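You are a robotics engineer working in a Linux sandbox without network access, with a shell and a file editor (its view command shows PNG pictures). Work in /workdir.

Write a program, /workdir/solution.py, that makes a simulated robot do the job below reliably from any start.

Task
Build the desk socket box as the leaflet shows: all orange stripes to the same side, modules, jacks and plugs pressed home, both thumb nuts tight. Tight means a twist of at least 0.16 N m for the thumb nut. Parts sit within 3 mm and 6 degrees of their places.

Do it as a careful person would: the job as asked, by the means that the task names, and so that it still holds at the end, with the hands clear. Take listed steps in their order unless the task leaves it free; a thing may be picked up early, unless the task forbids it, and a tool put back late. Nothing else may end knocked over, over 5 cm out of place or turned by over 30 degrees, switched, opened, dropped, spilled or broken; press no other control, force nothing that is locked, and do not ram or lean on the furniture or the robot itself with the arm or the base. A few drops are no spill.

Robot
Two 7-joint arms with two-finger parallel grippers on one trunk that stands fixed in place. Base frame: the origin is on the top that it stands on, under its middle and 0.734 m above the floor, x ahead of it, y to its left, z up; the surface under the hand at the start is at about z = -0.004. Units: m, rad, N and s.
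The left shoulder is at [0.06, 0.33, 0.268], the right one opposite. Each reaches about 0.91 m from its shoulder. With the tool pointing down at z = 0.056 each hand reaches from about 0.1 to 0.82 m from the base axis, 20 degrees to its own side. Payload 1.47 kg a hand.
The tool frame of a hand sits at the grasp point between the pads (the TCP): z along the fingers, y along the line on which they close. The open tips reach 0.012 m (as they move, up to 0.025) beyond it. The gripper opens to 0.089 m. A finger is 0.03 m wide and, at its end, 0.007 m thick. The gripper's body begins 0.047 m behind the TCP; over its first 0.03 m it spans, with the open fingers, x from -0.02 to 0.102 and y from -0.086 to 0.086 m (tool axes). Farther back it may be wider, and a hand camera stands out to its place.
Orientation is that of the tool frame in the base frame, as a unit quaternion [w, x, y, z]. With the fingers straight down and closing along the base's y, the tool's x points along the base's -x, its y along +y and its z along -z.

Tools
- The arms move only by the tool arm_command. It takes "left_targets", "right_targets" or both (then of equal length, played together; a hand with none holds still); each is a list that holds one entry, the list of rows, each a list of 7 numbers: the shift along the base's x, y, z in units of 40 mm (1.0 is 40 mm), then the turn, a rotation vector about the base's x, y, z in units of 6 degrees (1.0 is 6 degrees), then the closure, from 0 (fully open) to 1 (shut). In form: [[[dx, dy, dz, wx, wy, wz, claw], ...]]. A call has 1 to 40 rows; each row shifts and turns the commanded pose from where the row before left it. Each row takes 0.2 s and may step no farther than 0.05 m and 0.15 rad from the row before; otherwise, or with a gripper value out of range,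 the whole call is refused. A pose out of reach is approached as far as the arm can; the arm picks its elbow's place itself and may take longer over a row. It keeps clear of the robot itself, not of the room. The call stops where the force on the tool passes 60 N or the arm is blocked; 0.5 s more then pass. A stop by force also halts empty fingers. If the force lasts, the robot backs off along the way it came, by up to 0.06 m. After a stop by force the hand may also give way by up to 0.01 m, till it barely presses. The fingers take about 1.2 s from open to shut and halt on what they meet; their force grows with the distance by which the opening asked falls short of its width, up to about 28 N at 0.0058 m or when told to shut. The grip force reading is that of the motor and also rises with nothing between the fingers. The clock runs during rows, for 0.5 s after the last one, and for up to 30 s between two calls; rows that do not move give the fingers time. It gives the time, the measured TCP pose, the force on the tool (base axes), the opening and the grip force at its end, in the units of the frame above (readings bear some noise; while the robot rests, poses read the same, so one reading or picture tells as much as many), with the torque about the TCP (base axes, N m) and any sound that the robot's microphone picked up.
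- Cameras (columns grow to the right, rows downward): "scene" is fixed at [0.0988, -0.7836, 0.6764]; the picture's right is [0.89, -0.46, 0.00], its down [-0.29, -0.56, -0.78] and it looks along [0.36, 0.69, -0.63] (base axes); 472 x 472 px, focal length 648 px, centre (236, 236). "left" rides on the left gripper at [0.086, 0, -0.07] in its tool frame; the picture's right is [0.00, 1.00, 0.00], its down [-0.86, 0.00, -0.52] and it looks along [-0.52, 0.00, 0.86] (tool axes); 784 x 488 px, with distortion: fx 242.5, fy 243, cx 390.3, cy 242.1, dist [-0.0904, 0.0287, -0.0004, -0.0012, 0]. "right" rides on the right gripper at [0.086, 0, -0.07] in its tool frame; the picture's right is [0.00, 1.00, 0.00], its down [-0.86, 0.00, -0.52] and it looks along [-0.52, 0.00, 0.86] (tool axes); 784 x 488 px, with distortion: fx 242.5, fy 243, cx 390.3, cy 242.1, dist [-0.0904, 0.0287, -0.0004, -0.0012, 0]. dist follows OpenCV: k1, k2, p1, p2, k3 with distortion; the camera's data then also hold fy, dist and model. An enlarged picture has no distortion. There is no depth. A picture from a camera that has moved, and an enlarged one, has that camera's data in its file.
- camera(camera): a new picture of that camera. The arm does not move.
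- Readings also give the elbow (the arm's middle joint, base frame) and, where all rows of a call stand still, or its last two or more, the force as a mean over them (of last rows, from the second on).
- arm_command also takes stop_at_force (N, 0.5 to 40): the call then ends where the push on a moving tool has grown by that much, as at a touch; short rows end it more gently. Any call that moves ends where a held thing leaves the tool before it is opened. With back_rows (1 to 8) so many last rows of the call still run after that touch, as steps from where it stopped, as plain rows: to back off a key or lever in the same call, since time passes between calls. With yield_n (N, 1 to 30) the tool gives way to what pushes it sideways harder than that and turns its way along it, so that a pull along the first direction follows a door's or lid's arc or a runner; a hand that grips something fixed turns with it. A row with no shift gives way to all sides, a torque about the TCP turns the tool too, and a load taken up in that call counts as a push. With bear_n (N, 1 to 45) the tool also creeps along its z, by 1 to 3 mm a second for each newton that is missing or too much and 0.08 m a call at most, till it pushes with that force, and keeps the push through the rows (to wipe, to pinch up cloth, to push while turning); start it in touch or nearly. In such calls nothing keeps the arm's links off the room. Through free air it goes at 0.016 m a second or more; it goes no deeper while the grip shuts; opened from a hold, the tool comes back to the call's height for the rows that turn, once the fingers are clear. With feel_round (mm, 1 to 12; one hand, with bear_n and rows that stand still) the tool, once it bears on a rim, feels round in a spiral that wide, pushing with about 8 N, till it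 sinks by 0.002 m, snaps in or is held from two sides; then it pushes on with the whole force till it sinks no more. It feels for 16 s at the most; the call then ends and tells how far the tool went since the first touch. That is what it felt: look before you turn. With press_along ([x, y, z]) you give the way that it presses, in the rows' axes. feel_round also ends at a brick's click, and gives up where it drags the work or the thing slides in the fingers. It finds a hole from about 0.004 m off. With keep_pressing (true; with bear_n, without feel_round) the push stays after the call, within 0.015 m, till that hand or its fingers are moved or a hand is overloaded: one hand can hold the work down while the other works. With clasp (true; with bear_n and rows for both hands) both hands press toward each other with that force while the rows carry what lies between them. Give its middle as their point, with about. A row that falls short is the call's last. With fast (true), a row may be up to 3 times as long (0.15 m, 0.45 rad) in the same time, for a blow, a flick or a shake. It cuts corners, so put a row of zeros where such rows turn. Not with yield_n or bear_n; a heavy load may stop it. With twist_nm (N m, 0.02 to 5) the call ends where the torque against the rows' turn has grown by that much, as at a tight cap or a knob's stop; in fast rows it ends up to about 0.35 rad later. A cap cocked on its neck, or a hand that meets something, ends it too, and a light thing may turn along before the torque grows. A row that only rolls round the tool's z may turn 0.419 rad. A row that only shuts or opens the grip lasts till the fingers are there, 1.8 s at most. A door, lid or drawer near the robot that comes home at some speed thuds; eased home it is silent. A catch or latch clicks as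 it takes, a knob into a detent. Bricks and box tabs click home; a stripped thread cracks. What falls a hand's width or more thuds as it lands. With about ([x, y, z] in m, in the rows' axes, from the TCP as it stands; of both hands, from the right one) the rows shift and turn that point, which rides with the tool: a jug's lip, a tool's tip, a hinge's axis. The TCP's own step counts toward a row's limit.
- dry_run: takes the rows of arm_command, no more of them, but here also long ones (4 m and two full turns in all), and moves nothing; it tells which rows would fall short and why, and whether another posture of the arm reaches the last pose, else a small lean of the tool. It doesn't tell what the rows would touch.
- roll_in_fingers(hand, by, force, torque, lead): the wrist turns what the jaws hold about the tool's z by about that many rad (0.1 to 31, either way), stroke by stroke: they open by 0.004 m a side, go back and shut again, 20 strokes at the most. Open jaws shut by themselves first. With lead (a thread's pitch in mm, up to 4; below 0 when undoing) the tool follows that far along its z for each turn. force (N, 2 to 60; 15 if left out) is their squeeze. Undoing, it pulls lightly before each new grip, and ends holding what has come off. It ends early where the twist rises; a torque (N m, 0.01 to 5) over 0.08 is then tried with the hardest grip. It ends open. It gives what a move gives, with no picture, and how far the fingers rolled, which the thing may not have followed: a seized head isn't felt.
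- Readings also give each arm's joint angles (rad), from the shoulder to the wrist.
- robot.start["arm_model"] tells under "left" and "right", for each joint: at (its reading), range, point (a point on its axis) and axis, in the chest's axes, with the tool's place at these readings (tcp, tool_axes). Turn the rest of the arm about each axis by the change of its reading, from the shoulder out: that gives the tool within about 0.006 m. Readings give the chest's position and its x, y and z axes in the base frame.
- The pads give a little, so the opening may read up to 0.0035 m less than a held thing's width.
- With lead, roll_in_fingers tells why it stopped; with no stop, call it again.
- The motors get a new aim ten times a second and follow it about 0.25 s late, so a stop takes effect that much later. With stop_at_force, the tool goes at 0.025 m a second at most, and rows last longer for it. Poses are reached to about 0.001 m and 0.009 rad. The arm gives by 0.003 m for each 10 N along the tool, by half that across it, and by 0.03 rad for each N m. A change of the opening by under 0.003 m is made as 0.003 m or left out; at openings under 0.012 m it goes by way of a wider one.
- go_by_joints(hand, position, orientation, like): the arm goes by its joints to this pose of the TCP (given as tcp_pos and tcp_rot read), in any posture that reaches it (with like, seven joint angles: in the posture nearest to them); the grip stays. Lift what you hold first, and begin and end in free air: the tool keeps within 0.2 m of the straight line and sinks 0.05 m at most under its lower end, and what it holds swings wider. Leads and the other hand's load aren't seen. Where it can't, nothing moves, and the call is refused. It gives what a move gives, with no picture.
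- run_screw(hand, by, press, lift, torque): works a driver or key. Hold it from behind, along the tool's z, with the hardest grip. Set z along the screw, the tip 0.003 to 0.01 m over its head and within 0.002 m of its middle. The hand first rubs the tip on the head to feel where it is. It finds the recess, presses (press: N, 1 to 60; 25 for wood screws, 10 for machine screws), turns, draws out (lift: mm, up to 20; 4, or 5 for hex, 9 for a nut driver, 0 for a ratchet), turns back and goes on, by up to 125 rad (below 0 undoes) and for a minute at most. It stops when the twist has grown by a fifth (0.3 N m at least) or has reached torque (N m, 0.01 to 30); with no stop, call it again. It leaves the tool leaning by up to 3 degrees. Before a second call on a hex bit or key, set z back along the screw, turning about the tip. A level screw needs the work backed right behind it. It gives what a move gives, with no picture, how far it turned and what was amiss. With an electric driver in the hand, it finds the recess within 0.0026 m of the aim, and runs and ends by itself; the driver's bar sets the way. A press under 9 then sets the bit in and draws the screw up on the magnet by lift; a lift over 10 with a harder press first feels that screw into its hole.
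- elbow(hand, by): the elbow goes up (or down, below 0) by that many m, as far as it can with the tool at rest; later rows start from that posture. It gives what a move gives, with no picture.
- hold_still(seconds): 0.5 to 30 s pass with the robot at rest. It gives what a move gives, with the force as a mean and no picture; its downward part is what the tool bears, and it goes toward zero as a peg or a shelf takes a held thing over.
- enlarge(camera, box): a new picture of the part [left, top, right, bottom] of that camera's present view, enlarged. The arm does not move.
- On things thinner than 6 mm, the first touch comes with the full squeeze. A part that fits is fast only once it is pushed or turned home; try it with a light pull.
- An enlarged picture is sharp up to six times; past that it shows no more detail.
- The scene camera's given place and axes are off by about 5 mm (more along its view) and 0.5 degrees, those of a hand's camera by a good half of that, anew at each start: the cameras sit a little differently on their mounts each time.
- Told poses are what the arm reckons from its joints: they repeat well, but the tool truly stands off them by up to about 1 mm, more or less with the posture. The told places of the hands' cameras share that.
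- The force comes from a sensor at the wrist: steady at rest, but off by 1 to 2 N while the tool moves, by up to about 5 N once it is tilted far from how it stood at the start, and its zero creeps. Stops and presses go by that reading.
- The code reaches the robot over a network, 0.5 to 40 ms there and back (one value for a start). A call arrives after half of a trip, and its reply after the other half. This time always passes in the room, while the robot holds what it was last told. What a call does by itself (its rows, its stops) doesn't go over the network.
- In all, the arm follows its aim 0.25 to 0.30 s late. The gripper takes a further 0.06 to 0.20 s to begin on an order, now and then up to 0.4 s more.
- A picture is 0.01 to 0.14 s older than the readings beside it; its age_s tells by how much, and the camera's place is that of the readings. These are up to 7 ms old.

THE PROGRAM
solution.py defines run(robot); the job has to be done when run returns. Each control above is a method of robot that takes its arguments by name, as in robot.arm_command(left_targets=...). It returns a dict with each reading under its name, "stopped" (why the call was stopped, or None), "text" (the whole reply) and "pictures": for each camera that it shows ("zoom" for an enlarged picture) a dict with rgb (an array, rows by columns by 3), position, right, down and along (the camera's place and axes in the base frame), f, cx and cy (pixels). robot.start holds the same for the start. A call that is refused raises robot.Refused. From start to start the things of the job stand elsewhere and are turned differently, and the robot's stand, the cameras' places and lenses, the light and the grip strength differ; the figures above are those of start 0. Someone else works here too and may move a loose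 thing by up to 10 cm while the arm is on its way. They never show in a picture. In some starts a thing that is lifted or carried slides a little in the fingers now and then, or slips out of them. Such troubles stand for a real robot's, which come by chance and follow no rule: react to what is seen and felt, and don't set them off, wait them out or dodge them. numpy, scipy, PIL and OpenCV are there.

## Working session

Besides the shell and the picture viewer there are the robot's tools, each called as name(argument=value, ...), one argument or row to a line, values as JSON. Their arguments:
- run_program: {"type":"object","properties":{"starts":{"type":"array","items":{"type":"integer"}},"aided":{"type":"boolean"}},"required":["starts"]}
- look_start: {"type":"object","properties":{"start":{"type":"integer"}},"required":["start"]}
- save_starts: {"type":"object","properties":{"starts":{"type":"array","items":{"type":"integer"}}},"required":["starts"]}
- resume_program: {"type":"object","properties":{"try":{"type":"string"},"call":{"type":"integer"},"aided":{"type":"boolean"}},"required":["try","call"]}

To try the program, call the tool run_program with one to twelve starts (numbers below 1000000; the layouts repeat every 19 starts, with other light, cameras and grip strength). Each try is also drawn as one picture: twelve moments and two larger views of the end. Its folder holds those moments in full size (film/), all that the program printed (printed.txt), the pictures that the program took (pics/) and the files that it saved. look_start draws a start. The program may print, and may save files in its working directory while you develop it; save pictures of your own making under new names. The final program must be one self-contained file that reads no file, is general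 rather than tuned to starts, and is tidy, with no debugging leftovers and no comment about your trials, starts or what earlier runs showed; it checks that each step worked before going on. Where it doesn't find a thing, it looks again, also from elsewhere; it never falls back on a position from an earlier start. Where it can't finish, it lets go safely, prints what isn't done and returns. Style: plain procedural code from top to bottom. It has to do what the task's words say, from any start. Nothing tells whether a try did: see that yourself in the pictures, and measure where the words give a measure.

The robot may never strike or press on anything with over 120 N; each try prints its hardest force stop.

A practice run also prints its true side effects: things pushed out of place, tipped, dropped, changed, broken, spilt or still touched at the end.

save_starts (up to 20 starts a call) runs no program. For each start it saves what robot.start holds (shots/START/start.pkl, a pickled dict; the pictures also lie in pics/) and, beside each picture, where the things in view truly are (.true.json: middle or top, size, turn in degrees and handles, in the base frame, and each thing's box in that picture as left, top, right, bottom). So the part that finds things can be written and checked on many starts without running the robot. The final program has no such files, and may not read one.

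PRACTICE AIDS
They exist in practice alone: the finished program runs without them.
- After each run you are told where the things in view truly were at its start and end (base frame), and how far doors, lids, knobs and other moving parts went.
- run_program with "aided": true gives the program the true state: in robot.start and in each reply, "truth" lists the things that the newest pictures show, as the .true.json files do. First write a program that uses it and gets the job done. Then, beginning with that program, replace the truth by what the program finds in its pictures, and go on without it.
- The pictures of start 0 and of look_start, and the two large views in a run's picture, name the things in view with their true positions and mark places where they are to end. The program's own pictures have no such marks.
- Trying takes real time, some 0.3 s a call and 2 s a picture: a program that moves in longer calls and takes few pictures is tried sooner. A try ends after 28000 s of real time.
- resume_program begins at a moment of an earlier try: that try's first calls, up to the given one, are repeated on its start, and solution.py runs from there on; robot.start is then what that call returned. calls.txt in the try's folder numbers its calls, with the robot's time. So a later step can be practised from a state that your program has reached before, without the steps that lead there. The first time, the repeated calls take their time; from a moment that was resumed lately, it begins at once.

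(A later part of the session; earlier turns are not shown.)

```bash
cd /workdir && cat src/00_head.py src/10_geometry.py src/20_build.py src/50_motion.py
```

```text
"""Builds the desk socket box: modules, jacks, end caps, thumb nuts and plugs, in the leaflet's order."""
import itertools

import cv2
import numpy as np
from scipy.sparse.csgraph import dijkstra
from scipy.spatial import ConvexHull
from scipy.spatial.transform import Rotation
from scipy.stats import qmc


class Record:
    """A bundle of named values."""

    def __init__(self, **values):
        vars(self).update(values)
# ---------------------------------------------------------------- poses

MM = 0.001
DEG = np.pi / 180
X, Y, Z = np.eye(3)


def unit(v):
    return v / np.maximum(np.linalg.norm(v, axis=-1, keepdims=True), 1e-12)


def turn(vector):
    return cv2.Rodrigues(np.asarray(vector, float))[0]


def turn_between(a, b):
    """The rotation vector that takes the axes of pose a to those of pose b."""
    return Rotation.from_matrix(b[:3, :3] @ a[:3, :3].T).as_rotvec()


def pose(axes=np.eye(3), place=(0, 0, 0)):
    t = np.eye(4)
    t[:3, :3], t[:3, 3] = axes, place
    return t


def inverse(t):
    return pose(t[:3, :3].T, -t[:3, :3].T @ t[:3, 3])


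def shifted(t, by):
    """A pose, or a batch of them, shifted."""
    t = np.array(t)
    t[..., :3, 3] += by
    return t


def nudged(t, step, about):
    """Pose t shifted by step[:3] and turned by step[3:] about a point."""
    r = turn(step[3:])
    return pose(r @ t[:3, :3], about + r @ (t[:3, 3] - about) + step[:3])


def apply(t, points):
    return points @ t[:3, :3].T + t[:3, 3]


def wrap(angle):
    return (angle + np.pi) % (2 * np.pi) - np.pi


def corners(lo, hi):
    return np.array(list(itertools.product(*zip(lo, hi))))


def level(t):
    """Pose t with its z axis set upright."""
    return pose(turn(np.cross(t[:3, 2], Z)) @ t[:3, :3], t[:3, 3])


def nearest_turn(axes):
    u, _, vt = np.linalg.svd(axes)
    return u @ vt
# ---------------------------------------------------------------- shapes, in millimetres

PAINT = dict(desk=(110, 110, 110), steel=(150, 150, 150), grey=(85, 85, 88), white=(190, 190, 185), black=(38, 38, 38),
             hole=(10, 10, 10), orange=(190, 95, 35), red=(160, 48, 48), blue=(42, 70, 135), yellow=(185, 150, 35),
             green=(50, 120, 55), purple=(88, 50, 135), brass=(180, 135, 40), wood=(185, 140, 80), pin=(150, 150, 150), print=(190, 190, 185))


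def contrast(inside, outside):
    """The change of colour to expect across an edge; zeros where it may go either way."""
    a, b = np.array(PAINT[inside], float), np.array(PAINT[outside], float)
    tint = (a - a.mean()) / (a.mean() + 30) - (b - b.mean()) / (b.mean() + 30)
    if np.linalg.norm(tint) > 0.25:
        return unit(tint) * 1.3
    return np.sign(a.mean() - b.mean()) * np.full(3, 0.45) * (abs(np.log(a.mean() / b.mean())) > 0.8)


def edge(a, b, n1, n2, change, bevel=0.0, printed=False, weight=1.0):
    return dict(a=np.multiply(a, MM), b=np.multiply(b, MM), n1=unit(np.array(n1, float)), n2=unit(np.array(n2, float)),
                contrast=change, bevel=bevel * MM, round=bevel >= 2, printed=printed, weight=weight)


def block(x, y, z, paint, bevel=0.0, behind="desk", weight=1.0):
    """A box from its three spans; a single number stands for a span either way from zero."""
    lo, hi = np.array([(-s, s) if np.isscalar(s) else s for s in (x, y, z)], float).T
    edges, axes = [], np.eye(3)
    for i, s, t in itertools.product(range(3), (-1, 1), (-1, 1)):
        j, k = (i + 1) % 3, (i + 2) % 3
        if hi[i] - lo[i] > 2 * bevel + 1.5:
            at = (lo + hi) / 2 + (s * axes[j] + t * axes[k]) * (hi - lo) / 2
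            half = axes[i] * ((hi[i] - lo[i]) / 2 - bevel - 0.3)
            edges.append(edge(at - half, at + half, s * axes[j], t * axes[k], contrast(paint, behind), bevel, False, weight))
    return dict(boxes=[np.array([lo, hi]) * MM], paints=[paint], edges=edges)


def outline(middle, half, z, sides):
    """Ends and outward direction of each side of a rectangle or regular polygon."""
    angles = (np.arange(sides + 1) + 0.5) * 2 * np.pi / sides
    ring = np.column_stack([np.cos(angles), np.sin(angles)]) * (np.sqrt(2) if sides == 4 else 1) * half + middle
    ring = np.column_stack([ring, np.full(sides + 1, z)])
    return [(a, b, unit(np.cross(b - a, Z))) for a, b in zip(ring, ring[1:])]


def marking(middle, half, z, paint, ground, sides=4, weight=1.0):
    edges = [edge(a, b, Z, out, contrast(paint, ground), 0, True, weight) for a, b, out in outline(middle, half, z, sides)]
    return dict(edges=edges, patches=[(middle, np.broadcast_to(half, 2), z, paint)])


def bore(radius, top, ground, weight):
    """A round hole right through a part."""
    edges = [edge(a, b, face, out, contrast("hole", ground), 0, True, weight)
             for z, face in ((0, -Z), (top, Z)) for a, b, out in outline((0, 0), radius, z, 12)]
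    return dict(marking((0, 0), radius, top, "hole", ground), edges=edges)


def opening(middle, half, z, chamfer, paint, ground, sides=4, weight=1.0):
    """A hole in a top face, with the outer and the inner edge of its chamfer."""
    edges = [edge(a, b, Z, out, np.zeros(3), 0, True, 0.5 * weight) for a, b, out in outline(middle, np.add(half, chamfer), z, sides)]
    edges += [edge(a, b, Z - 1.3 * out, out, contrast(paint, ground), 0, True, weight) for a, b, out in outline(middle, half, z - chamfer, sides)]
    return dict(edges=edges, patches=[(middle, np.broadcast_to(half, 2), z, paint)])


def disc(radius, z, paint, behind="desk", smooth=False):
    """A prism of twelve sides; a smooth one stands for a cylinder."""
    edges = [edge(a, b, face, out, contrast(paint, behind))
             for height, face in zip(z, (-Z, Z)) for a, b, out in outline((0, 0), radius, height, 12)]
    ring = outline((0, 0), radius, z[0], 12)
    edges += [dict(edge(b, b + Z * (z[1] - z[0]), n1, n2, contrast(paint, behind), weight=0.5), round=smooth)
              for (_, b, n1), (_, _, n2) in zip(ring, ring[1:] + ring[:1])]
    boxes = [np.array([[-a, -b, z[0]], [a, b, z[1]]]) * MM for a, b in radius * np.array([[0.87, 0.5], [0.5, 0.87]])]
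    return dict(boxes=boxes, paints=[paint] * 2, edges=edges)


def grid(lo, hi, step):
    """Points evenly spread through a box, about a step apart."""
    counts = np.maximum(1, np.round(np.subtract(hi, lo) / step)).astype(int)
    return np.array(list(itertools.product(*[a + (b - a) * (np.arange(n) + 0.5) / n for a, b, n in zip(lo, hi, counts)])))


def skin_of(boxes, paints, patches, step):
    """Points on a shape's surface, with their normals, paints and weights; printed patches count extra."""
    skin = []
    for box, paint in zip(boxes, paints):
        for axis, end in itertools.product(range(3), (0, 1)):
            face, normal = box.copy(), np.eye(3)[axis] * (2 * end - 1)
            face[:, axis] = box[end, axis]
            points = grid(*face, step)
            area = np.prod(np.delete(box[1] - box[0], axis)) / len(points)
            for p in points:
                covered = ((p + 1e-4 * normal > boxes[:, 0]) & (p + 1e-4 * normal < boxes[:, 1])).all(1).any()
                printed = any((np.abs(p / MM - (*middle, z)) < (*(half + 1), 0.1)).all() for middle, half, z, _ in patches)
                if not covered and not printed and paint != "pin":
                    skin.append((p, normal, list(PAINT).index(paint), area))
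    for middle, half, z, paint in patches:
        points = grid((*(middle - 0.8 * half), z), (*(middle + 0.8 * half), z), step / MM) * MM
        skin += [(p, Z, list(PAINT).index(paint), 3 * np.prod(2 * half * MM) / len(points)) for p in points]
    return dict(zip(("points", "normals", "paints", "areas"), map(np.array, zip(*skin))))


def bulk_of(boxes):
    return np.average(boxes.mean(1), 0, np.prod(boxes[:, 1] - boxes[:, 0], 1))


def rests_of(boxes):
    """The poses in which a solid of these boxes lies steadily on a level top at height zero."""
    faces = np.unique(ConvexHull(np.vstack([corners(*box) for box in boxes])).equations.round(6), axis=0)
    centre, rests = bulk_of(boxes), []
    for normal, offset in zip(faces[:, :3], faces[:, 3]):
        sideways = unit(np.cross(normal, X if abs(normal[0]) < 0.8 else Y))
        axes = np.array([np.cross(sideways, -normal), sideways, -normal])
        feet = centre - (normal @ centre + offset) * normal + 1.2 * MM * np.vstack([axes[:2], -axes[:2]])
        if (feet @ faces[:, :3].T + faces[:, 3]).max() < 1e-5 and -offset - normal @ centre < 0.03:
            rests.append(pose(axes, (0, 0, -offset)))
    return sorted(rests, key=lambda t: -t[2, 2])


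def edge_table(edges):
    return {key: np.array([e[key] for e in edges]) for key in edges[0]}


def shape_of(spacing, *pieces):
    boxes, paints, patches, edges = ([v for piece in pieces for v in piece.get(key, [])] for key in ("boxes", "paints", "patches", "edges"))
    boxes = np.array(boxes)
    lo, hi = boxes[:, 0].min(0), boxes[:, 1].max(0)
    return dict(edges=edge_table(edges), boxes=boxes, spacing=spacing * MM, lo=lo, hi=hi, middle=bulk_of(boxes),
                skin=skin_of(boxes, paints, patches, 2 * spacing * MM), sketch=skin_of(boxes, paints, patches, 3.5 * spacing * MM), rests=rests_of(boxes))
# ---------------------------------------------------------------- moving

DOWN = np.diag([-1.0, 1.0, -1.0])
BERTH = 0.016  # how far a travelling arm keeps off things
CLUTTER = 0.055  # how high a thing may stand that has been moved unseen


class Setback(Exception):
    """A step didn't go as planned."""


def note(cell, reply):
    """Takes over the readings of a reply, and what was heard."""
    for arm in cell.arms:
        read = {key[len(arm.hand) + 1:]: np.array(value) for key, value in reply.items() if key.startswith(arm.hand + "_")}
        arm.tool = pose(Rotation.from_quat(np.roll(read["tcp_rot"], -1)).as_matrix(), read["tcp_pos"])
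        arm.q, arm.force, arm.moment, arm.width = read["joint angles"], read["force"], read["moment"], float(read["gripper_width"])
    cell.heard += "".join(line for line in reply["text"].splitlines() if line.startswith("heard"))
    log(reply)  # dev
    for arm in cell.arms:
        if arm.held and arm.width < arm.grip_width - 6 * MM:
            part, arm.held = arm.held, None
            part.last_seen = arm.tool[:3, 3] * (1, 1, 0)
            raise Setback("the %s slipped out of the fingers" % part.name)
    return reply


def rows_through(start, poses, opening, stride, swing=0.145):
    """Rows for straight lines through the poses, in steps of at most a stride and a swing."""
    rows = []
    for a, b in zip([start, *poses], poses):
        shift, spin = b[:3, 3] - a[:3, 3], turn_between(a, b)
        count = int(max(np.linalg.norm(shift) / stride, np.linalg.norm(spin) / swing)) + 1
        rows += [[*(shift / count / 0.04), *(spin / count / (6 * DEG)), claw_for(opening)]] * count
    return [[float(v) for v in row] for row in rows]


def claw_for(opening):
    return float(np.clip(1 - opening / WIDEST, 0, 1))


def command(cell, arm, rows, **options):
    for first in range(0, len(rows), 40):
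        reply = note(cell, cell.robot.arm_command(**{arm.hand + "_targets": [rows[first:first + 40]]}, **options))
        if reply["stopped"]:
            break
    return reply


def stay(cell, arm, count, **options):
    return command(cell, arm, [[0.0] * 6 + [claw_for(arm.opening)]] * count, **options)


def nudge(cell, arm, shift, stride, **options):
    """Shifts the commanded pose, wherever a load has pushed the tool."""
    return command(cell, arm, rows_through(pose(), [pose(place=shift)], arm.opening, stride), **options)


def set_opening(cell, arm, opening):
    if abs(opening - arm.opening) > 1e-4:
        arm.opening = opening
        stay(cell, arm, 1)


def glide(cell, arm, *poses, stride=0.045, **options):
    return command(cell, arm, rows_through(arm.tool, poses, arm.opening, stride), **options)


def off_by(a, b):
    """A distance between two poses, in which a radian counts as ten centimetres."""
    return np.linalg.norm(a[:3, 3] - b[:3, 3]) + 0.1 * np.linalg.norm(turn_between(a, b))


def line(a, b, count):
    """Poses on the straight way from a to b."""
    spin = turn_between(a, b)
    return np.array([pose(turn(spin * s) @ a[:3, :3], a[:3, 3] * (1 - s) + b[:3, 3] * s) for s in np.linspace(0, 1, count)])


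def room_on(arm, tools, q, boxes, opening):
    """The least gap of the arm, the hand and its load at each of some poses."""
    gap = np.minimum(np.min([hand_gaps(tools, w, boxes) for w in {arm.width, opening}], 0), arm_gaps(arm, q, boxes))
    return np.minimum(gap, load_gaps(tools, arm.held.shape, arm.in_hand, boxes)) if arm.held else gap


def keeps_clear(arm, tools, q, boxes, opening):
    """Whether the arm and its load stay off everything on a way; near its ends, as far off as they are there."""
    gap = room_on(arm, tools, q, boxes, opening)
    gone = 0.1 * np.cumsum([0] + [off_by(a, b) for a, b in zip(tools, tools[1:])])
    return (gap >= np.minimum(BERTH, np.minimum(gap[0] + gone, gap[-1] + gone[-1] - gone) - 2 * MM)).all()


def swings_clear(arm, a, b, boxes, opening):
    """Whether the joints can turn evenly from one posture to another, with the tool near the straight line."""
    q = np.linspace(a, b, int(np.abs(b - a).max() / 0.04) + 2)
    tools = tools_at(arm, q)
    stray = tools[:, :3, 3] - np.linspace(tools[0, :3, 3], tools[-1, :3, 3], len(q))
    return np.linalg.norm(stray, axis=1).max() < 0.17 and stray[:, 2].min() > -0.04 and keeps_clear(arm, tools, q, boxes, opening)


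def lifts(arm, t, q, boxes, opening):
    """Poses straight over t that the arm gets to from there, and their joint angles."""
    tools = np.array([shifted(t, Z * height) for height in np.arange(0, 0.34, 0.015)])
    joints, slack = joints_for(arm, tools, q)
    gap = room_on(arm, tools, joints, boxes, opening)
    good = np.logical_and.accumulate((slack > min(0.03, max(slack[0] - 0.01, -0.5))) & (gap > min(0, gap[0] - 2 * MM)))
    return tools[good], joints[good]


def way(cell, arm, target, q, boxes, opening, floor):
    """The quickest clear way to the target: straight up, across by the joints from stop to stop, straight down."""
    places = [arm.shoulder * (1, 1, 0) + turn(Z * -arm.side * bearing) @ (radius, 0, height)
              for bearing in np.arange(-1.2, 1.6, 0.45) for radius in (0.25, 0.34, 0.45) for height in (0.2, 0.37)]
    vias = joints_for(arm, np.array([pose(DOWN, place) for place in places]))[0]
    vias[:, 6] = (arm.q[6] + q[6]) / 2
    ups, downs = lifts(arm, arm.tool, arm.q, boxes, opening), lifts(arm, target, q, boxes, opening)
    stops, joints = (np.concatenate(lists) for lists in zip(ups, (tools_at(arm, vias), vias), downs))
    good = room_on(arm, stops, joints, [floor], opening) > BERTH - 4 * MM
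    good[len(ups[0]):][:len(vias)] = room_on(arm, tools_at(arm, vias), vias, boxes, opening) > BERTH
    times = np.zeros((len(stops) + 2,) * 2)
    times[:-2, :-2] = (1 + np.abs(joints[:, None] - joints).max(2) + 0.2 * cell.dice.random(len(stops))) * good * good[:, None]
    times[-2, :len(ups[0])] = 0.01 + 5 * (ups[0][:, 2, 3] - arm.tool[2, 3])
    times[len(stops) - len(downs[0]):-2, -1] = 0.01 + 5 * (downs[0][:, 2, 3] - target[2, 3])
    checked = set()
    for _ in range(400):
        before, path = dijkstra(times, indices=len(stops), return_predecessors=True)[1], [len(stops) + 1]
        while path[0] >= 0:
            path.insert(0, before[path[0]])
        path = path[2:-1]
        if not path:
            break
        for a, b in zip(path, path[1:]):
            if (a, b) not in checked and not swings_clear(arm, joints[a], joints[b], boxes + [floor], opening):
                times[np.ix_(*[np.nonzero(np.linalg.norm(stops[:, :3, 3] - stops[i, :3, 3], axis=1) < 0.02)[0] for i in (a, b)])] = 0
                break
            checked.add((a, b))
        else:
            return stops[path], joints[path]
    arm.failed.append(target)
    raise Setback("found no clear way for the %s arm" % arm.hand)


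def by_joints(cell, arm, target, q):
    """Goes to a posture by the joints; where the robot refuses that, by rows along the same way if those get there."""
    quaternion = np.roll(Rotation.from_matrix(target[:3, :3]).as_quat(), 1)
    try:
        return note(cell, cell.robot.go_by_joints(hand=arm.hand, position=target[:3, 3].tolist(), orientation=quaternion.tolist(), like=q.tolist()))
    except cell.robot.Refused:
        rows = rows_through(arm.tool, [*tools_at(arm, np.linspace(arm.q, q, 8)[1:-1]), target], arm.opening, 0.045)
        trial = cell.robot.dry_run(**{arm.hand + "_targets": [rows[:40]]})
        log("refused", arm.hand, "from", arm.tool[:3, 3], arm.q, "to", target[:3, 3], q, traceback.format_exc().split("\n")[-2], trial["text"][-150:])  # dev
        return trial if "would fall short" in trial["text"] else command(cell, arm, rows)


def arrived(arm, reply, target, within=6 * MM):
    if reply["stopped"] or off_by(arm.tool, target) > within:
        arm.failed.append(target)
        raise Setback("the %s arm didn't arrive: %s" % (arm.hand, reply["stopped"]))


def travel(cell, arm, target, opening=None):
    """Takes the tool to a pose in free air, and then sets the opening of empty fingers."""
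    q, slack = joints_for(arm, target[None])
    if slack[0] < 0:
        raise Setback("a pose is out of the %s arm's reach" % arm.hand)
    opening = arm.opening if opening is None else opening
    width, other = arm.width if arm.held else opening, other_of(cell, arm)
    boxes, floor = obstacles(cell) + arm_solids(other, other.q) + [desk_top(cell, 0)], desk_top(cell, CLUTTER)
    far = bool(np.linalg.norm(arm.tool[:2, 3] - target[:2, 3]) > 0.03)
    straight = line(arm.tool, target, 16), np.linspace(arm.q, q[0], 16)
    if np.abs(q[0] - arm.q).max() > 0.5 or far and room_on(arm, *straight, [floor], width).min() < 0 or not keeps_clear(arm, *straight, boxes, width):
        stops, joints = way(cell, arm, target, q[0], boxes, width, floor)
        if stops[0][2, 3] > arm.tool[2, 3] + 4 * MM:
            arrived(arm, glide(cell, arm, stops[0]), stops[0])
        for stop, angles in zip(stops[1:], joints[1:]):
            arrived(arm, by_joints(cell, arm, stop, angles), stop)
        log("travel", arm.hand, len(stops), "level", stops[-1][2, 3], "planned", joints[-1], "off", np.abs(arm.q - joints[-1]).max())  # dev
    if off_by(arm.tool, target) > 1 * MM or opening != arm.opening:
        arm.opening = opening
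        arrived(arm, glide(cell, arm, target), target)
```

```bash
cd /workdir && cat dev/e_tq.py dev/e_run.py dev/devlog.py dev/build.py; cat dev/tw.py; ls runs | tail -20
```

```text
def true_turns(cell, arm):
    r = cell.robot.enlarge(camera=arm.hand, box=[200, 130, 580, 370])
    out = {}
    for t in r.get("truth") or []:
        c = np.array(t["centre"])
        if t["name"] == "thumb nut" and np.linalg.norm(c[:2] - arm.tool[:2, 3]) < 0.03: out["nut"] = [v for k, v in t.items() if "turn" in k or "yaw" in k]
        if t["name"] == "socket housing": out["housing"] = [v for k, v in t.items() if "turn" in k or "yaw" in k]
    return out

def yaw_of(arm): return round(float(np.arctan2(arm.tool[1, 0], arm.tool[0, 0]) / DEG), 1)

def roll(cell, arm, degrees, per=7.5, **options):
    n = int(np.ceil(abs(degrees) / per))
    return command(cell, arm, [[0, 0, 0, 0, 0, degrees / n / 6, claw_for(arm.opening)]] * n, **options)

def run(robot):
    cell = resumed(robot)
    try:
        nut = [p for p in cell.parts if p.name == "thumb nut" and p.seated][0]; seat = nut.seat
        arm, shift, yaws = longest_stroke(cell, nut, seat)
        mid = yaws[len(yaws) // 2]
        reach(cell, arm, turning_pose(cell, seat, mid, shift, 0.02), NUT_OPENING)
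        def grip():
            set_opening(cell, arm, NUT_OPENING)
            nut_height(cell, arm, nut, seat)
            glide(cell, arm, turning_pose(cell, seat, mid, shift, 0), stride=4 * MM)
            log("X open", yaw_of(arm), arm.moment[2], true_turns(cell, arm))
            set_opening(cell, arm, 0)
            log("X shut", yaw_of(arm), arm.moment[2], arm.width / MM, true_turns(cell, arm))
        grip()
        for _ in range(16):
            roll(cell, arm, 3); log("X back", yaw_of(arm), arm.moment[2], arm.width / MM, true_turns(cell, arm))
        grip()
        for _ in range(30):
            roll(cell, arm, -3); log("X forward", yaw_of(arm), arm.moment[2], arm.width / MM, true_turns(cell, arm))
        grip()
        roll(cell, arm, 60); log("X undone", yaw_of(arm), arm.moment[2], true_turns(cell, arm))
        for per, twist in ((7.5, 0.14), (7.5, 0.28), (7.5, 0.28), (7.5, 0.28), (2, 0.28), (2, 0.28)):
            grip()
            r = roll(cell, arm, -75, per, twist_nm=twist); log("X stroke", per, twist, yaw_of(arm), arm.moment[2], arm.width / MM, true_turns(cell, arm))
        grip()
    except Exception: log(traceback.format_exc())
real_new_cell = new_cell
def new_cell(robot):
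    if isinstance(robot, Record): return real_new_cell(robot)
    other = resumed(robot)
    if other:
        for p in other.parts:
            if p.seated and not DEV.get("has_home"): p.home = p.name != "red jack"
        if not DEV.get("has_home") and other.parts[12].pose is not None and other.parts[12].pose[2, 3] > 0.03:
            p = other.parts[12]; p.seated = p.home = True; p.seat = STEPS[3][0][1]
        for p in other.parts:
            if p.seated: p.seat[:3, 3] = min([s[:3, 3] for st in STEPS for _, s in st], key=lambda v: np.linalg.norm(v - p.seat[:3, 3]))
        return other
    return real_new_cell(Counted(robot))


def dev_end(cell):
    try:
        free_hands(cell)
        arm = go_and_look(cell, apply(cell.housing.pose, Z * 0.05), 0.3)
        view_of(cell, arm, apply(cell.housing.pose, corners((-0.19, -0.04, 0), (0.0, 0.04, 0.1))))
        view_of(cell, arm, apply(cell.housing.pose, corners((0.0, -0.04, 0), (0.19, 0.04, 0.08))))
    except Exception: log(traceback.format_exc())


real_run = run
def run(robot):
    try: real_run(robot)
    except Exception: log(traceback.format_exc()); print("CRASH")
    log("END cpu %.0f" % time.process_time())
import os, pickle, time, traceback
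np.set_printoptions(suppress=True, precision=3, linewidth=200)
DEV = dict(n=0, t=0.0, views=[], truth={}, out=None)
def log(*a):
    if DEV["out"] is None: DEV["out"] = open("log.txt", "a", buffering=1)
    if len(a) == 1 and isinstance(a[0], dict):
        r = a[0]; DEV["t"] = r["time"]; DEV["reply"] = r; DEV["n"] += 1
        for t in r.get("truth") or []: DEV["truth"][(t["name"], tuple(t["centre"]))] = t
        skip = ("hardest press", "stops so far", "time", "left_", "right_", "chest", "left joints", "right joints", "truth", "arm_model")
        extra = [l for l in r["text"].split("\n") if l.strip() and not l.startswith(skip)]
        if extra and DEV["n"] > 1: print("%6.1f   >>" % DEV["t"], " | ".join(extra)[:500], file=DEV["out"])
        return
    print("%6.1f" % DEV["t"], *[round(float(v), 4) if isinstance(v, (float, np.floating)) else v for v in a], file=DEV["out"])
def keep(cell, arm, picture, view):
    n = len(DEV["views"]); view["n"] = n
    DEV["views"].append(n)
    meta = dict(hand=arm.hand, t=DEV["t"], width=arm.width, q=arm.q, tool=view["tool"], camera=view["camera"], told=arm.told_camera, desk=cell.desk, in_hand=arm.in_hand if arm.held else None, held=arm.held and arm.held.name, hand_camera=arm.camera,
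                picture={k: v for k, v in picture.items() if k != "rgb"}, things=[(t.name, t.pose) for t in cell.things])
    os.makedirs("z", exist_ok=True); cv2.imwrite("z/%03d.jpg" % (n + 1), np.asarray(picture["rgb"])[..., ::-1], [cv2.IMWRITE_JPEG_QUALITY, 96, cv2.IMWRITE_JPEG_SAMPLING_FACTOR, cv2.IMWRITE_JPEG_SAMPLING_FACTOR_444])
    with open("views.pkl", "ab") as f: pickle.dump(meta, f)
    log("  picture", n + 1, arm.hand)
class Counted:
    """Counts the calls, so that a saved state names the call to resume from."""
    def __init__(s, robot): s.robot = robot; s.start = robot.start; s.Refused = robot.Refused
    def __getattr__(s, name):
        def call(**k):
            r = getattr(s.robot, name)(**k)
            DEV["calls"] = DEV.get("calls", 0) + 1
            return r
        return call
def plain(v, cell):
    if isinstance(v, Record): return ("thing", cell.things.index(v))
    return v
def save_state(cell, tag):
    try: note(cell, cell.robot.hold_still(seconds=0.5))
    except Setback as e: log("SETBACK", e)
    d = dict(desk=cell.desk, things=[{k: plain(v, cell) for k, v in vars(t).items() if k not in ("shape", "kind")} for t in cell.things],
             arms=[{k: plain(v, cell) for k, v in vars(a).items()} for a in cell.arms], calls=DEV.get("calls", 0), t=DEV["t"], dice=cell.dice,
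             extra={k: v for k, v in vars(cell).items() if k not in ("robot", "arms", "things", "parts", "housing", "leaflet", "stand", "dice", "desk")})
    for a in d["arms"]: a["lens"] = dict(a["lens"], rgb=np.zeros(np.shape(a["lens"]["rgb"])[:2] + (0,)))
    os.makedirs("state", exist_ok=True); pickle.dump(d, open("state/%04d.pkl" % d["calls"], "wb")); log("STATE", tag, "call", d["calls"])
def load_state(robot, path):
    d = pickle.load(open(path, "rb")); st = pickle.load(open("/workdir/shots/0/start.pkl", "rb"))
    cell = new_cell(Record(start=st, Refused=robot.Refused)); cell.robot = Counted(robot); cell.desk = d["desk"]; cell.dice = d["dice"]; vars(cell).update(d["extra"])
    for o, v in zip(cell.things + cell.arms, d["things"] + d["arms"]):
        vars(o).update({k: cell.things[x[1]] if isinstance(x, tuple) and x[:1] == ("thing",) else x for k, x in v.items() if k not in ("margin",)})
    DEV["calls"] = d["calls"]; DEV["t"] = d["t"]; DEV["has_home"] = "home" in d["things"][0]
    return cell
def resumed(robot):
    """The saved state that belongs to the moment that this run is resumed from, or None."""
    import glob
    st = robot.start
    if "time" not in st: return load_state(robot, "/workdir/" + open("/workdir/dev/resume.txt").read().strip())
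    if st["time"] < 0.1: return None
    found = []
    for f in sorted(glob.glob("/workdir/runs/*/state/*.pkl"), reverse=True)[:2500]:
        d = pickle.load(open(f, "rb"))
        if abs(d["t"] - st["time"]) < 8.0: found.append((max(np.abs(a["q"] - st[a["hand"] + "_joint angles"]).max() for a in d["arms"]) + 0.02 * abs(d["t"] - st["time"]), f))
    off, f = min(found)
    log("RESUMED", f, off, st["time"]); cell = load_state(robot, f); note(cell, st); return cell
"""build.py [experiment.py] -> dev build with logging; build.py final -> tidy solution.py"""
import glob, sys
final = sys.argv[1:] == ["final"]
parts = [open(f).read().rstrip("\n") for f in sorted(glob.glob("/workdir/src/*.py"))]
if final:
    parts = ["\n".join(l for l in p.split("\n") if not l.endswith("# dev")) for p in parts]
else:
    parts.insert(1, open("/workdir/dev/devlog.py").read())
    parts += [open(f).read() for f in sys.argv[1:]]
open("/workdir/solution.py", "w").write("\n\n\n".join(parts) + "\n")
import sys, glob, re
for run in sys.argv[1:]:
    for d in sorted(glob.glob("/workdir/runs/%s_start*" % run)):
        try: L = open(d + "/log.txt").read().split("\n")
        except Exception: continue
        out = []; want = False
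        for l in L:
            m = re.search(r"stroke ([\d.]+) True (\S+) \[(.*?)\] (\S+)", l)
            if m: out.append("%.0f/%.2f" % (float(m.group(1)), -float(m.group(4)))); want = True
            m = re.search(r"seat seen (\S+) \[.*?\] (\S+)", l)
            if m and want: out[-1] += "/%.1f" % float(m.group(2)) if float(m.group(1)) > 0.4 else "/LOST"; want = False
            if "tightened" in l: out.append("|")
        if out: print(d.split("/")[-1], " ".join(out))
035_start50
035_start51
036_start49
036_start50
036_start51
037_start63
037_start64
037_start65
037_start66
037_start67
037_start68
037_start71
037_start73
037_start74
037_start75
037_start76
037_start79
038_start75
039_start75
040_start75
```

```bash
cd /workdir && for r in 038 039 040; do echo == $r; grep " X " runs/${r}_start75/log.txt | cut -c1-130 | head -90; done; python3 dev/tw.py 037
```

```text
== 038
== 039
== 040
1094.9 X open -27.3 0.01 {'housing': [-87.0]}
1096.3 X shut -27.3 -0.06 24.1 {'housing': [-87.0]}
1097.2 X back -24.8 -0.25 24.1 {'housing': [-87.0]}
1098.0 X back -21.7 -0.22 24.1 {'housing': [-87.0]}
1098.9 X back -18.8 -0.16 24.1 {'housing': [-87.0]}
1099.7 X back -15.7 -0.12 24.1 {'housing': [-87.0]}
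1100.5 X back -12.4 -0.04 24.1 {'housing': [-87.0]}
1101.3 X back -9.4 -0.02 24.1 {'housing': [-87.0]}
1102.2 X back -6.2 -0.02 24.1 {'housing': [-87.0]}
1103.0 X back -3.4 -0.01 24.1 {'housing': [-87.0]}
1103.8 X back -0.3 -0.01 24.1 {'housing': [-87.0]}
1104.6 X back 2.4 0.0 24.1 {'housing': [-87.0]}
1105.4 X back 5.5 0.03 24.1 {'housing': [-87.0]}
1106.2 X back 8.5 0.0 24.1 {'housing': [-87.0]}
1107.0 X back 11.5 0.01 24.1 {'housing': [-87.0]}
1107.8 X back 14.5 0.0 24.1 {'housing': [-87.0]}
1108.7 X back 17.8 0.01 24.1 {'housing': [-87.0]}
1109.5 X back 20.6 0.0 24.1 {'housing': [-87.0]}
1116.0 X open -27.2 0.01 {'housing': [-87.0]}
1117.4 X shut -27.2 0.01 24.8 {'housing': [-87.0]}
1118.2 X forward -30.0 0.03 24.8 {'housing': [-87.0]}
1119.0 X forward -33.0 0.02 24.8 {'housing': [-87.0]}
1119.8 X forward -36.3 0.01 24.8 {'housing': [-87.0]}
1120.6 X forward -39.4 0.03 24.8 {'housing': [-87.0]}
1121.4 X forward -42.1 0.02 24.8 {'housing': [-87.0]}
1122.4 X forward -45.4 0.02 24.8 {'housing': [-87.0]}
1123.2 X forward -48.1 0.02 24.8 {'housing': [-87.0]}
1124.0 X forward -51.2 0.0 24.8 {'housing': [-87.0]}
1124.8 X forward -54.3 0.04 24.8 {'housing': [-87.0]}
1125.6 X forward -57.2 -0.01 24.8 {'housing': [-87.0]}
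1126.4 X forward -60.1 0.08 24.8 {'housing': [-87.0]}
1127.2 X forward -62.9 0.06 24.8 {'housing': [-87.0]}
1128.1 X forward -65.8 0.19 24.8 {'housing': [-87.0]}
1128.9 X forward -68.9 0.26 24.8 {'housing': [-87.0]}
1129.7 X forward -71.8 0.27 24.8 {'housing': [-87.0]}
1130.5 X forward -74.8 0.21 24.8 {'housing': [-87.0]}
1131.3 X forward -77.7 0.18 24.8 {'housing': [-87.0]}
1132.2 X forward -80.8 0.14 24.8 {'housing': [-87.0]}
1133.0 X forward -84.1 0.13 24.8 {'housing': [-87.0]}
1133.8 X forward -87.2 0.1 24.8 {'housing': [-87.0]}
1134.6 X forward -90.3 0.06 24.5 {'housing': [-87.0]}
1135.4 X forward -93.4 -0.06 24.1 {'housing': [-87.0]}
1136.2 X forward -96.0 0.09 24.1 {'housing': [-87.0]}
1137.0 X forward -98.8 0.25 24.1 {'housing': [-87.0]}
1137.9 X forward -101.6 0.3 24.1 {'housing': [-87.0]}
1138.7 X forward -104.5 0.35 24.1 {'housing': [-87.0]}
1139.5 X forward -107.5 0.31 24.5 {'housing': [-87.0]}
1140.3 X forward -110.6 0.29 24.8 {'housing': [-87.0]}
1141.1 X forward -113.8 0.23 24.8 {'housing': [-87.0]}
1141.9 X forward -117.0 0.22 24.8 {'housing': [-87.0]}
1146.5 X open -27.4 0.02 {'housing': [-87.0]}
1147.9 X shut -27.4 0.03 24.1 {'housing': [-87.0]}
1150.1 X undone 32.5 0.02 {'housing': [-87.0]}
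1157.0 X open -27.4 0.01 {'housing': [-87.0]}
1158.4 X shut -27.3 0.0 24.8 {'housing': [-87.0]}
1161.1 X stroke 7.5 0.14 -89.7 0.01 23.5 {'housing': [-87.0]}
1164.5 X open -27.0 0.01 {'housing': [-87.0]}
1165.7 X shut -27.0 -0.04 24.8 {'housing': [-87.0]}
1168.2 X stroke 7.5 0.28 -69.6 0.04 24.1 {'housing': [-87.0]}
1171.4 X open -27.3 0.01 {'housing': [-87.0]}
1172.6 X shut -27.4 0.02 24.1 {'housing': [-87.0]}
1173.6 X stroke 7.5 0.28 -32.5 0.02 24.1 {'housing': [-87.0]}
1175.6 X open -27.1 0.0 {'housing': [-87.0]}
1177.1 X shut -27.2 -0.04 24.1 {'housing': [-87.0]}
1178.1 X stroke 7.5 0.28 -32.5 -0.02 24.1 {'housing': [-87.0]}
1180.6 X open -27.1 0.01 {'housing': [-87.0]}
1182.1 X shut -27.2 -0.03 24.1 {'housing': [-87.0]}
1183.5 X stroke 2 0.28 -32.3 -0.03 24.1 {'housing': [-87.0]}
1185.5 X open -27.3 0.01 {'housing': [-87.0]}
1186.9 X shut -27.3 -0.07 24.1 {'housing': [-87.0]}
1188.5 X stroke 2 0.28 -32.6 -0.03 24.1 {'housing': [-87.0]}
1190.8 X open -27.2 0.01 {'housing': [-87.0]}
1192.0 X shut -27.2 0.02 24.1 {'housing': [-87.0]}
037_start63 188/0.19/0.0 8/0.16/0.0 | 8/0.27/0.0 15/0.31/0.1 |
037_start64 210/0.17/-0.4 0/-0.06/0.0 | 22/0.17/-0.0 22/0.10/0.1 |
037_start65 225/0.09/0.1 8/-0.00/-0.0 | 22/0.10/-0.4 22/-0.01/0.3 |
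037_start66 210/0.24/-0.2 0/0.12/-0.3 | 15/0.21/-0.0 15/0.19/-0.5 |
037_start67 195/0.25/0.0 22/0.25/0.0 | 8/0.27/0.0 15/0.22/0.0 |
037_start68 225/0.15/0.0 8/0.07/0.0 | 30/0.23/0.0 0/0.04/0.0 0/0.07/0.0 |
037_start71 195/0.18/0.1 30/0.14/-0.0 | 0/0.23/-0.0 8/0.32/0.0 |
037_start73 195/0.22/-0.0 15/0.17/0.0 | 38/0.12/-0.3 0/0.04/0.0 |
037_start74 210/0.17/-0.3 0/0.17/-0.0 | 30/0.14/-0.1 0/-0.01/0.0 |
037_start75 210/0.05/-0.1 30/0.06/-0.0 | 15/0.10/0.0 15/-0.01/0.0 |
037_start76 195/-0.00/-0.0 15/-0.06/0.0 | 38/-0.04/-0.0 38/-0.04/-0.0 38/-0.03/-0.0 0/-0.03/0.0 0/-0.00/0.1 |
037_start79 202/0.17/-1.2 98/-0.04/LOST 30/0.21/-5.9 90/-0.04/LOST 30/0.22/-6.5 22/0.18/-1.8 | 30/0.12/-0.3 22/0.08/LOST 8/-0.06/0.0 8/-0.02/0.0 |grep: runs/038_start75/log.txt: No such file or directory
grep: runs/039_start75/log.txt: No such file or directory
```

```bash
cd /workdir && grep -E "stroke|nut seen|tightened|nut touch|nut pull|SETBACK|>>" runs/037_start79/log.txt | awk '$1>850' | cut -c1-200 | head -120
```

```text
 857.9 SETBACK the end cap needs another grasp
 884.9   >> stopped in row 15 (left hand): the force on the tool changed by as much as was asked; the commanded pose now lies on the row's line, as far along as the tool got
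 920.9   >> stopped in row 15 (left hand): the force on the tool changed by as much as was asked; the commanded pose now lies on the row's line, as far along as the tool got
 946.7   >> stopped in row 7 (left hand): the force on the tool changed by as much as was asked; the commanded pose now lies on the row's line, as far along as the tool got
 946.7 nut touch [-0.447 -0.72   6.439] [-1.3  0.6  2. ]
 951.8 nut pull 5.2 [ 0.127 -1.183  7.785]
 956.4 strokes left 0 [-295. -535.]
 964.2 nut seen 0.9431 [-0.187 -0.1    6.039] 1.489
 974.7 stroke 240.0 False 6.0394 [-0.2 -0.5 -1.4] -0.01 23.5 28.0 [-0.553 -0.325  1.012]
 988.0 stroke 240.0 False 5.3727 [ 0.9  0.3 -1.1] 0.01 24.8 28.1 [-0.453  0.575  0.678]
 991.9 nut seen 0.8992 [-0.161 -0.08   4.4  ] 2.6005
1002.0 stroke 240.0 False 4.4001 [ 0.1  0.  -3.5] 0.02 24.8 27.8 [-0.793 -0.134  0.096]
1015.7 stroke 240.0 False 3.7335 [-0.6 -0.8 -1.4] 0.0 23.9 27.9 [ 0.207 -0.834  0.162]
1020.2 nut seen 0.9438 [-0.152 -0.126  3.139] 3.7967
1029.2 stroke 240.0 False 3.1389 [ 1.6  0.2 -1. ] 0.0 24.8 27.7 [-0.293 -0.471  0.485]
1042.0 stroke 240.0 False 2.4723 [ 0.  -0.5 -1.7] -0.01 24.8 28.1 [ 0.807 -0.271  0.852]
1046.6 nut seen 0.8944 [-0.117 -0.15   1.759] 3.9202
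1056.7 stroke 240.0 False 1.7594 [-0.3 -0.5 -1.5] -0.01 23.5 27.9 [-0.485 -0.228  0.221]
1070.7 stroke 240.0 False 1.0927 [ 0.3  1.4 -3.4] -0.03 24.8 27.8 [-0.385  0.672 -0.187]
1075.3 nut seen 0.8858 [-0.154 -0.139  0.464] 2.1047
1082.9   >> stopped in row 28 (left hand): the torque grew by the amount asked; the commanded pose is now the measured one
1082.9 stroke 202.5 True 0.4638 [ 0.4  0.1 -1.4] -0.17 23.5 28.2 [ 0.54  -0.285 -0.134]
1086.5 nut seen 0.7968 [-0.145 -0.105 -0.013] 6.8876
1092.8   >> stopped in row 15 (left hand): the torque grew by the amount asked; the commanded pose is now the measured one
1092.8 stroke 97.5 True -0.0132 [ 0.3  0.5 -1.4] 0.04 24.4 28.7 [-0.379  0.473  0.158]
1095.5 SETBACK the housing isn't where it was
1115.2 SETBACK the housing isn't where it seemed to be
1233.0 strokes left 0 [-255. -495.]
1236.7 nut seen 0.8929 [-0.172 -0.236  0.233] 22.9584
1241.8   >> stopped in row 6 (left hand): the torque grew by the amount asked; the commanded pose is now the measured one
1241.8 stroke 30.0 True 0.2328 [ 0.3 -0.2 -1.1] -0.21 23.9 28.1 [-0.17  -0.726 -0.017]
1244.0 nut seen 0.8608 [ 0.04  -0.208  0.154] 23.0633
1253.8   >> stopped in row 14 (left hand): the torque grew by the amount asked; the commanded pose is now the measured one
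1253.8 stroke 90.0 True 0.154 [ 1.2 -0.7 -1.3] 0.04 24.4 28.0 [ 1.287 -0.53   0.227]
1256.8 SETBACK the housing isn't where it was
1275.7 SETBACK the housing isn't where it seemed to be
1319.8 strokes right 0 [-185. -425.]
1331.8 nut seen 0.92 [ 0.236 -0.124  0.185] 23.3004
1336.7   >> stopped in row 5 (right hand): the torque grew by the amount asked; the commanded pose is now the measured one
1336.7 stroke 30.0 True 0.1854 [0.9 1.3 0.3] -0.22 23.9 27.3 [-0.671  0.581 -0.301]
1338.6 nut seen 0.8379 [ 0.217 -0.025 -0.209] 25.6016
1345.7   >> stopped in row 5 (right hand): the torque grew by the amount asked; the commanded pose is now the measured one
1345.7 stroke 22.5 True -0.2093 [0.4 0.9 0.4] -0.18 23.5 28.3 [-0.257  0.033 -0.06 ]
1347.6 nut seen 0.8284 [ 0.238 -0.05  -0.125] 24.2813
1347.6 tightened 2 -0.1245
1409.0   >> stopped in row 9 (right hand): the force on the tool changed by as much as was asked; the commanded pose now lies on the row's line, as far along as the tool got
1409.0 nut touch [ 0.219 -0.096  6.274] [-0.1  0.1  0.7]
1414.2 nut pull 4.9 [-0.044  0.61   7.829]
1418.3 strokes right -0.009 [-320. -380.]
1421.8 nut seen 0.7704 [ 0.157 -0.058  6.137] 1.0244
1427.6 stroke 60.0 False 6.1371 [ 1.3  0.6 -1.8] -0.01 24.8 28.6 [ 0.42  -0.419  0.165]
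1434.1 stroke 60.0 False 5.9704 [-0.3  0.2  0.5] -0.03 23.5 27.4 [0.02  0.081 0.032]
1439.7 stroke 60.0 False 5.8037 [0.7 1.3 3.3] 0.01 24.8 27.9 [-0.78   0.981  0.498]
1445.0 stroke 60.0 False 5.6371 [-0.1  0.3  0.8] -0.03 24.8 27.9 [-0.08  -0.019  0.565]
1451.2 stroke 60.0 False 5.4704 [ 1.3  0.6 -2. ] -0.01 23.9 28.2 [ 0.22  -0.219 -0.468]
1457.9 stroke 60.0 False 5.3037 [1.  0.2 0.5] -0.01 24.8 27.9 [-0.58  -0.119 -0.002]
1460.0 nut seen 0.794 [ 0.135 -0.041  5.067] 29.9577
1464.2 stroke 60.0 False 5.067 [-1.   0.2  3.4] 0.0 24.8 28.0 [-0.197  1.05   0.674]
1470.0 stroke 60.0 False 4.9004 [0.8 0.1 0.6] -0.04 23.5 28.2 [ 0.203  0.05  -0.26 ]
1477.1 stroke 60.0 False 4.7337 [ 1.2  0.6 -1.9] -0.01 24.8 28.0 [-0.197 -0.55  -0.493]
1483.4 stroke 60.0 False 4.567 [ 0.6 -0.2  1.4] -0.04 24.8 27.7 [-0.197 -0.15   0.274]
1488.7 stroke 60.0 False 4.4004 [0.5 0.1 0.9] -0.04 23.5 28.0 [ 0.103 -0.15   0.14 ]
1494.6 stroke 60.0 False 4.2337 [ 0.7 -1.2  1.4] -0.03 24.8 28.5 [ 0.103  0.15  -0.093]
1496.7 nut seen 0.7799 [ 0.125 -0.077  4.093] 3.6705
1500.2 stroke 60.0 False 4.0928 [1.6 0.5 1. ] -0.03 24.8 28.0 [ 0.016 -0.262  0.384]
1505.7 stroke 60.0 False 3.9261 [0.5 0.2 0.7] 0.0 23.9 27.5 [ 0.316  0.438 -0.449]
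1511.2 stroke 60.0 False 3.7595 [ 0.3 -0.5  1.3] -0.03 24.8 27.4 [-0.184 -0.362  0.517]
1517.5 stroke 60.0 False 3.5928 [1.  0.6 0.1] -0.03 24.8 28.0 [ 0.716  0.438 -0.316]
1523.6 stroke 60.0 False 3.4261 [0.8 0.2 1.1] -0.02 23.9 28.4 [0.316 0.138 0.051]
1530.7 stroke 60.0 False 3.2595 [ 1.3  0.8 -1.8] -0.02 24.8 27.4 [ 0.316 -0.262 -0.283]
1534.0 nut seen 0.7831 [0.132 0.01  3.068] 29.2156
1537.5 stroke 60.0 False 3.0683 [0.  0.2 0.7] -0.04 24.8 27.8 [-0.133  0.231  0.454]
1543.3 stroke 60.0 False 2.9016 [0.4 0.2 1.3] -0.02 23.5 27.8 [-0.433  0.331 -0.179]
1548.8 stroke 60.0 False 2.7349 [ 0.9 -0.1  1.3] -0.03 24.8 27.7 [-0.233  0.131  0.387]
1554.2 stroke 60.0 False 2.5683 [0.7 0.3 1.2] -0.03 24.8 27.6 [ 0.167 -0.169 -0.046]
1560.3 stroke 60.0 False 2.4016 [-0.4 -0.2  1.1] -0.03 23.5 28.0 [-0.133 -0.469  0.121]
1565.8 stroke 60.0 False 2.2349 [0.7 0.9 0.8] 0.0 24.8 27.4 [0.267 0.031 0.087]
1567.9 nut seen 0.781 [0.169 0.001 2.072] 29.9292
1571.4 stroke 60.0 False 2.0717 [ 0.8 -0.1  1.1] -0.04 24.8 28.1 [ 0.002 -0.067  0.081]
1578.3 stroke 60.0 False 1.9051 [0.6 0.1 0.7] -0.02 23.9 27.7 [ 0.202 -0.267  0.248]
1584.4 stroke 60.0 False 1.7384 [0.9 1.4 0.7] -0.03 24.8 27.7 [ 0.202  0.333 -0.086]
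1591.3 stroke 60.0 False 1.5717 [0.4 0.5 0.6] -0.03 24.8 28.0 [ 0.202 -0.167 -0.219]
1598.3 stroke 60.0 False 1.4051 [ 0.9  0.6 -1.4] -0.03 23.5 27.9 [-0.298 -1.267 -0.552]
1604.6 stroke 60.0 False 1.2384 [ 0.8 -0.8  1.3] -0.04 24.8 28.3 [-0.198 -0.167  0.114]
1606.9 nut seen 0.7486 [ 0.16  -0.012  1.113] 0.2176
1611.9 stroke 60.0 False 1.1132 [ 0.1 -0.3  0.5] -0.02 24.8 27.7 [ 0.006 -0.285 -0.46 ]
1618.0 stroke 60.0 False 0.9465 [-0.2  1.2  0.5] 0.0 23.9 28.1 [ 0.006  0.015 -0.093]
1623.7 stroke 60.0 False 0.7799 [ 1.1 -0.3  4.3] -0.01 24.8 28.3 [0.006 0.415 0.673]
1629.2 stroke 60.0 False 0.6132 [-0.1  0.3  0.8] -0.02 24.8 28.0 [0.906 1.015 0.186]
1635.1 stroke 60.0 False 0.4465 [-1.   0.1  1.6] 0.09 23.5 28.0 [-0.494 -0.185  0.086]
1640.6   >> stopped in row 6 (right hand): the torque grew by the amount asked; the commanded pose is now the measured one
1640.6 stroke 30.0 True 0.2799 [0.2 1.2 0.8] -0.12 23.5 27.5 [-0.591  0.97   0.086]
1642.7 nut seen 0.7875 [0.128 0.034 0.225] 22.1044
1648.0 stroke 60.0 False 0.2254 [-0.6 -0.6  1.4] 0.07 24.4 28.3 [-0.628  0.445 -0.36 ]
1651.1   >> stopped in row 1 (right hand): the held thing left the tool; the commanded pose is now the measured one
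1653.3 stroke 60.0 False 0.0587 [0.5 0.  0.9] -0.02 0.0 21.6 [-0.428 -0.255  0.14 ]
1659.2 stroke 60.0 False -0.108 [0.3 0.3 0.9] -0.01 0.0 22.5 [ 0.372 -0.055 -0.56 ]
1665.2 stroke 60.0 False -0.2746 [0.5 0.2 0.9] -0.01 0.0 22.1 [-0.228  0.845 -0.06 ]
1671.9 stroke 60.0 False -0.4413 [0.4 0.4 0.9] -0.01 0.0 22.7 [ 1.072 -0.555  0.34 ]
1678.6 stroke 60.0 False -0.608 [0.2 0.2 1. ] -0.01 0.0 22.9 [ 0.072  0.245 -0.26 ]
1681.0 SETBACK the housing isn't where it was
1700.0 SETBACK the housing isn't where it seemed to be
1751.2 strokes right -0.009 [-320. -380.]
1758.6 nut seen 0.8674 [ 0.232 -0.     0.395] 22.3699
1764.7 stroke 60.0 False 0.3949 [ 0.1 -0.6  1.4] 0.02 24.4 28.0 [ 0.593 -0.191 -0.232]
1769.4   >> stopped in row 5 (right hand): the torque grew by the amount asked; the commanded pose is now the measured one
1769.4 stroke 22.5 True 0.2282 [-1.9 -0.5  1.2] -0.08 23.9 28.2 [-2.017  0.666  0.268]
1771.5 SETBACK the housing isn't where it was
1789.7 SETBACK the housing isn't where it seemed to be
1805.9 strokes right -0.009 [-345. -405.]
1807.4 nut seen 0.9206 [ 0.229 -0.126  0.215] 22.1783
1811.8   >> stopped in row 3 (right hand): the torque grew by the amount asked; the commanded pose is now the measured one
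1811.8 stroke 7.5 True 0.2154 [0.9 1.1 0.7] 0.06 23.9 28.0 [-0.595  0.807  0.371]
1813.4 nut seen 0.7545 [ 0.128 -0.037  0.222] 21.6798
1815.9   >> stopped in row 3 (right hand): the torque grew by the amount asked; the commanded pose is now the measured one
1815.9 stroke 7.5 True 0.2215 [ 0.3 -0.8  1.8] 0.02 23.9 27.8 [ 0.403  0.797 -0.317]
1817.6 nut seen 0.7413 [ 0.15  -0.033  0.236] 21.5748
1817.6 tightened 2 0.2363
1843.7   >> stopped in row 15 (right hand): the force on the tool changed by as much as was asked; the commanded pose now lies on the row's line, as far along as the tool got
1882.6   >> stopped in row 10 (right hand): the force on the tool changed by as much as was asked; the commanded pose now lies on the row's line, as far along as the tool got
```

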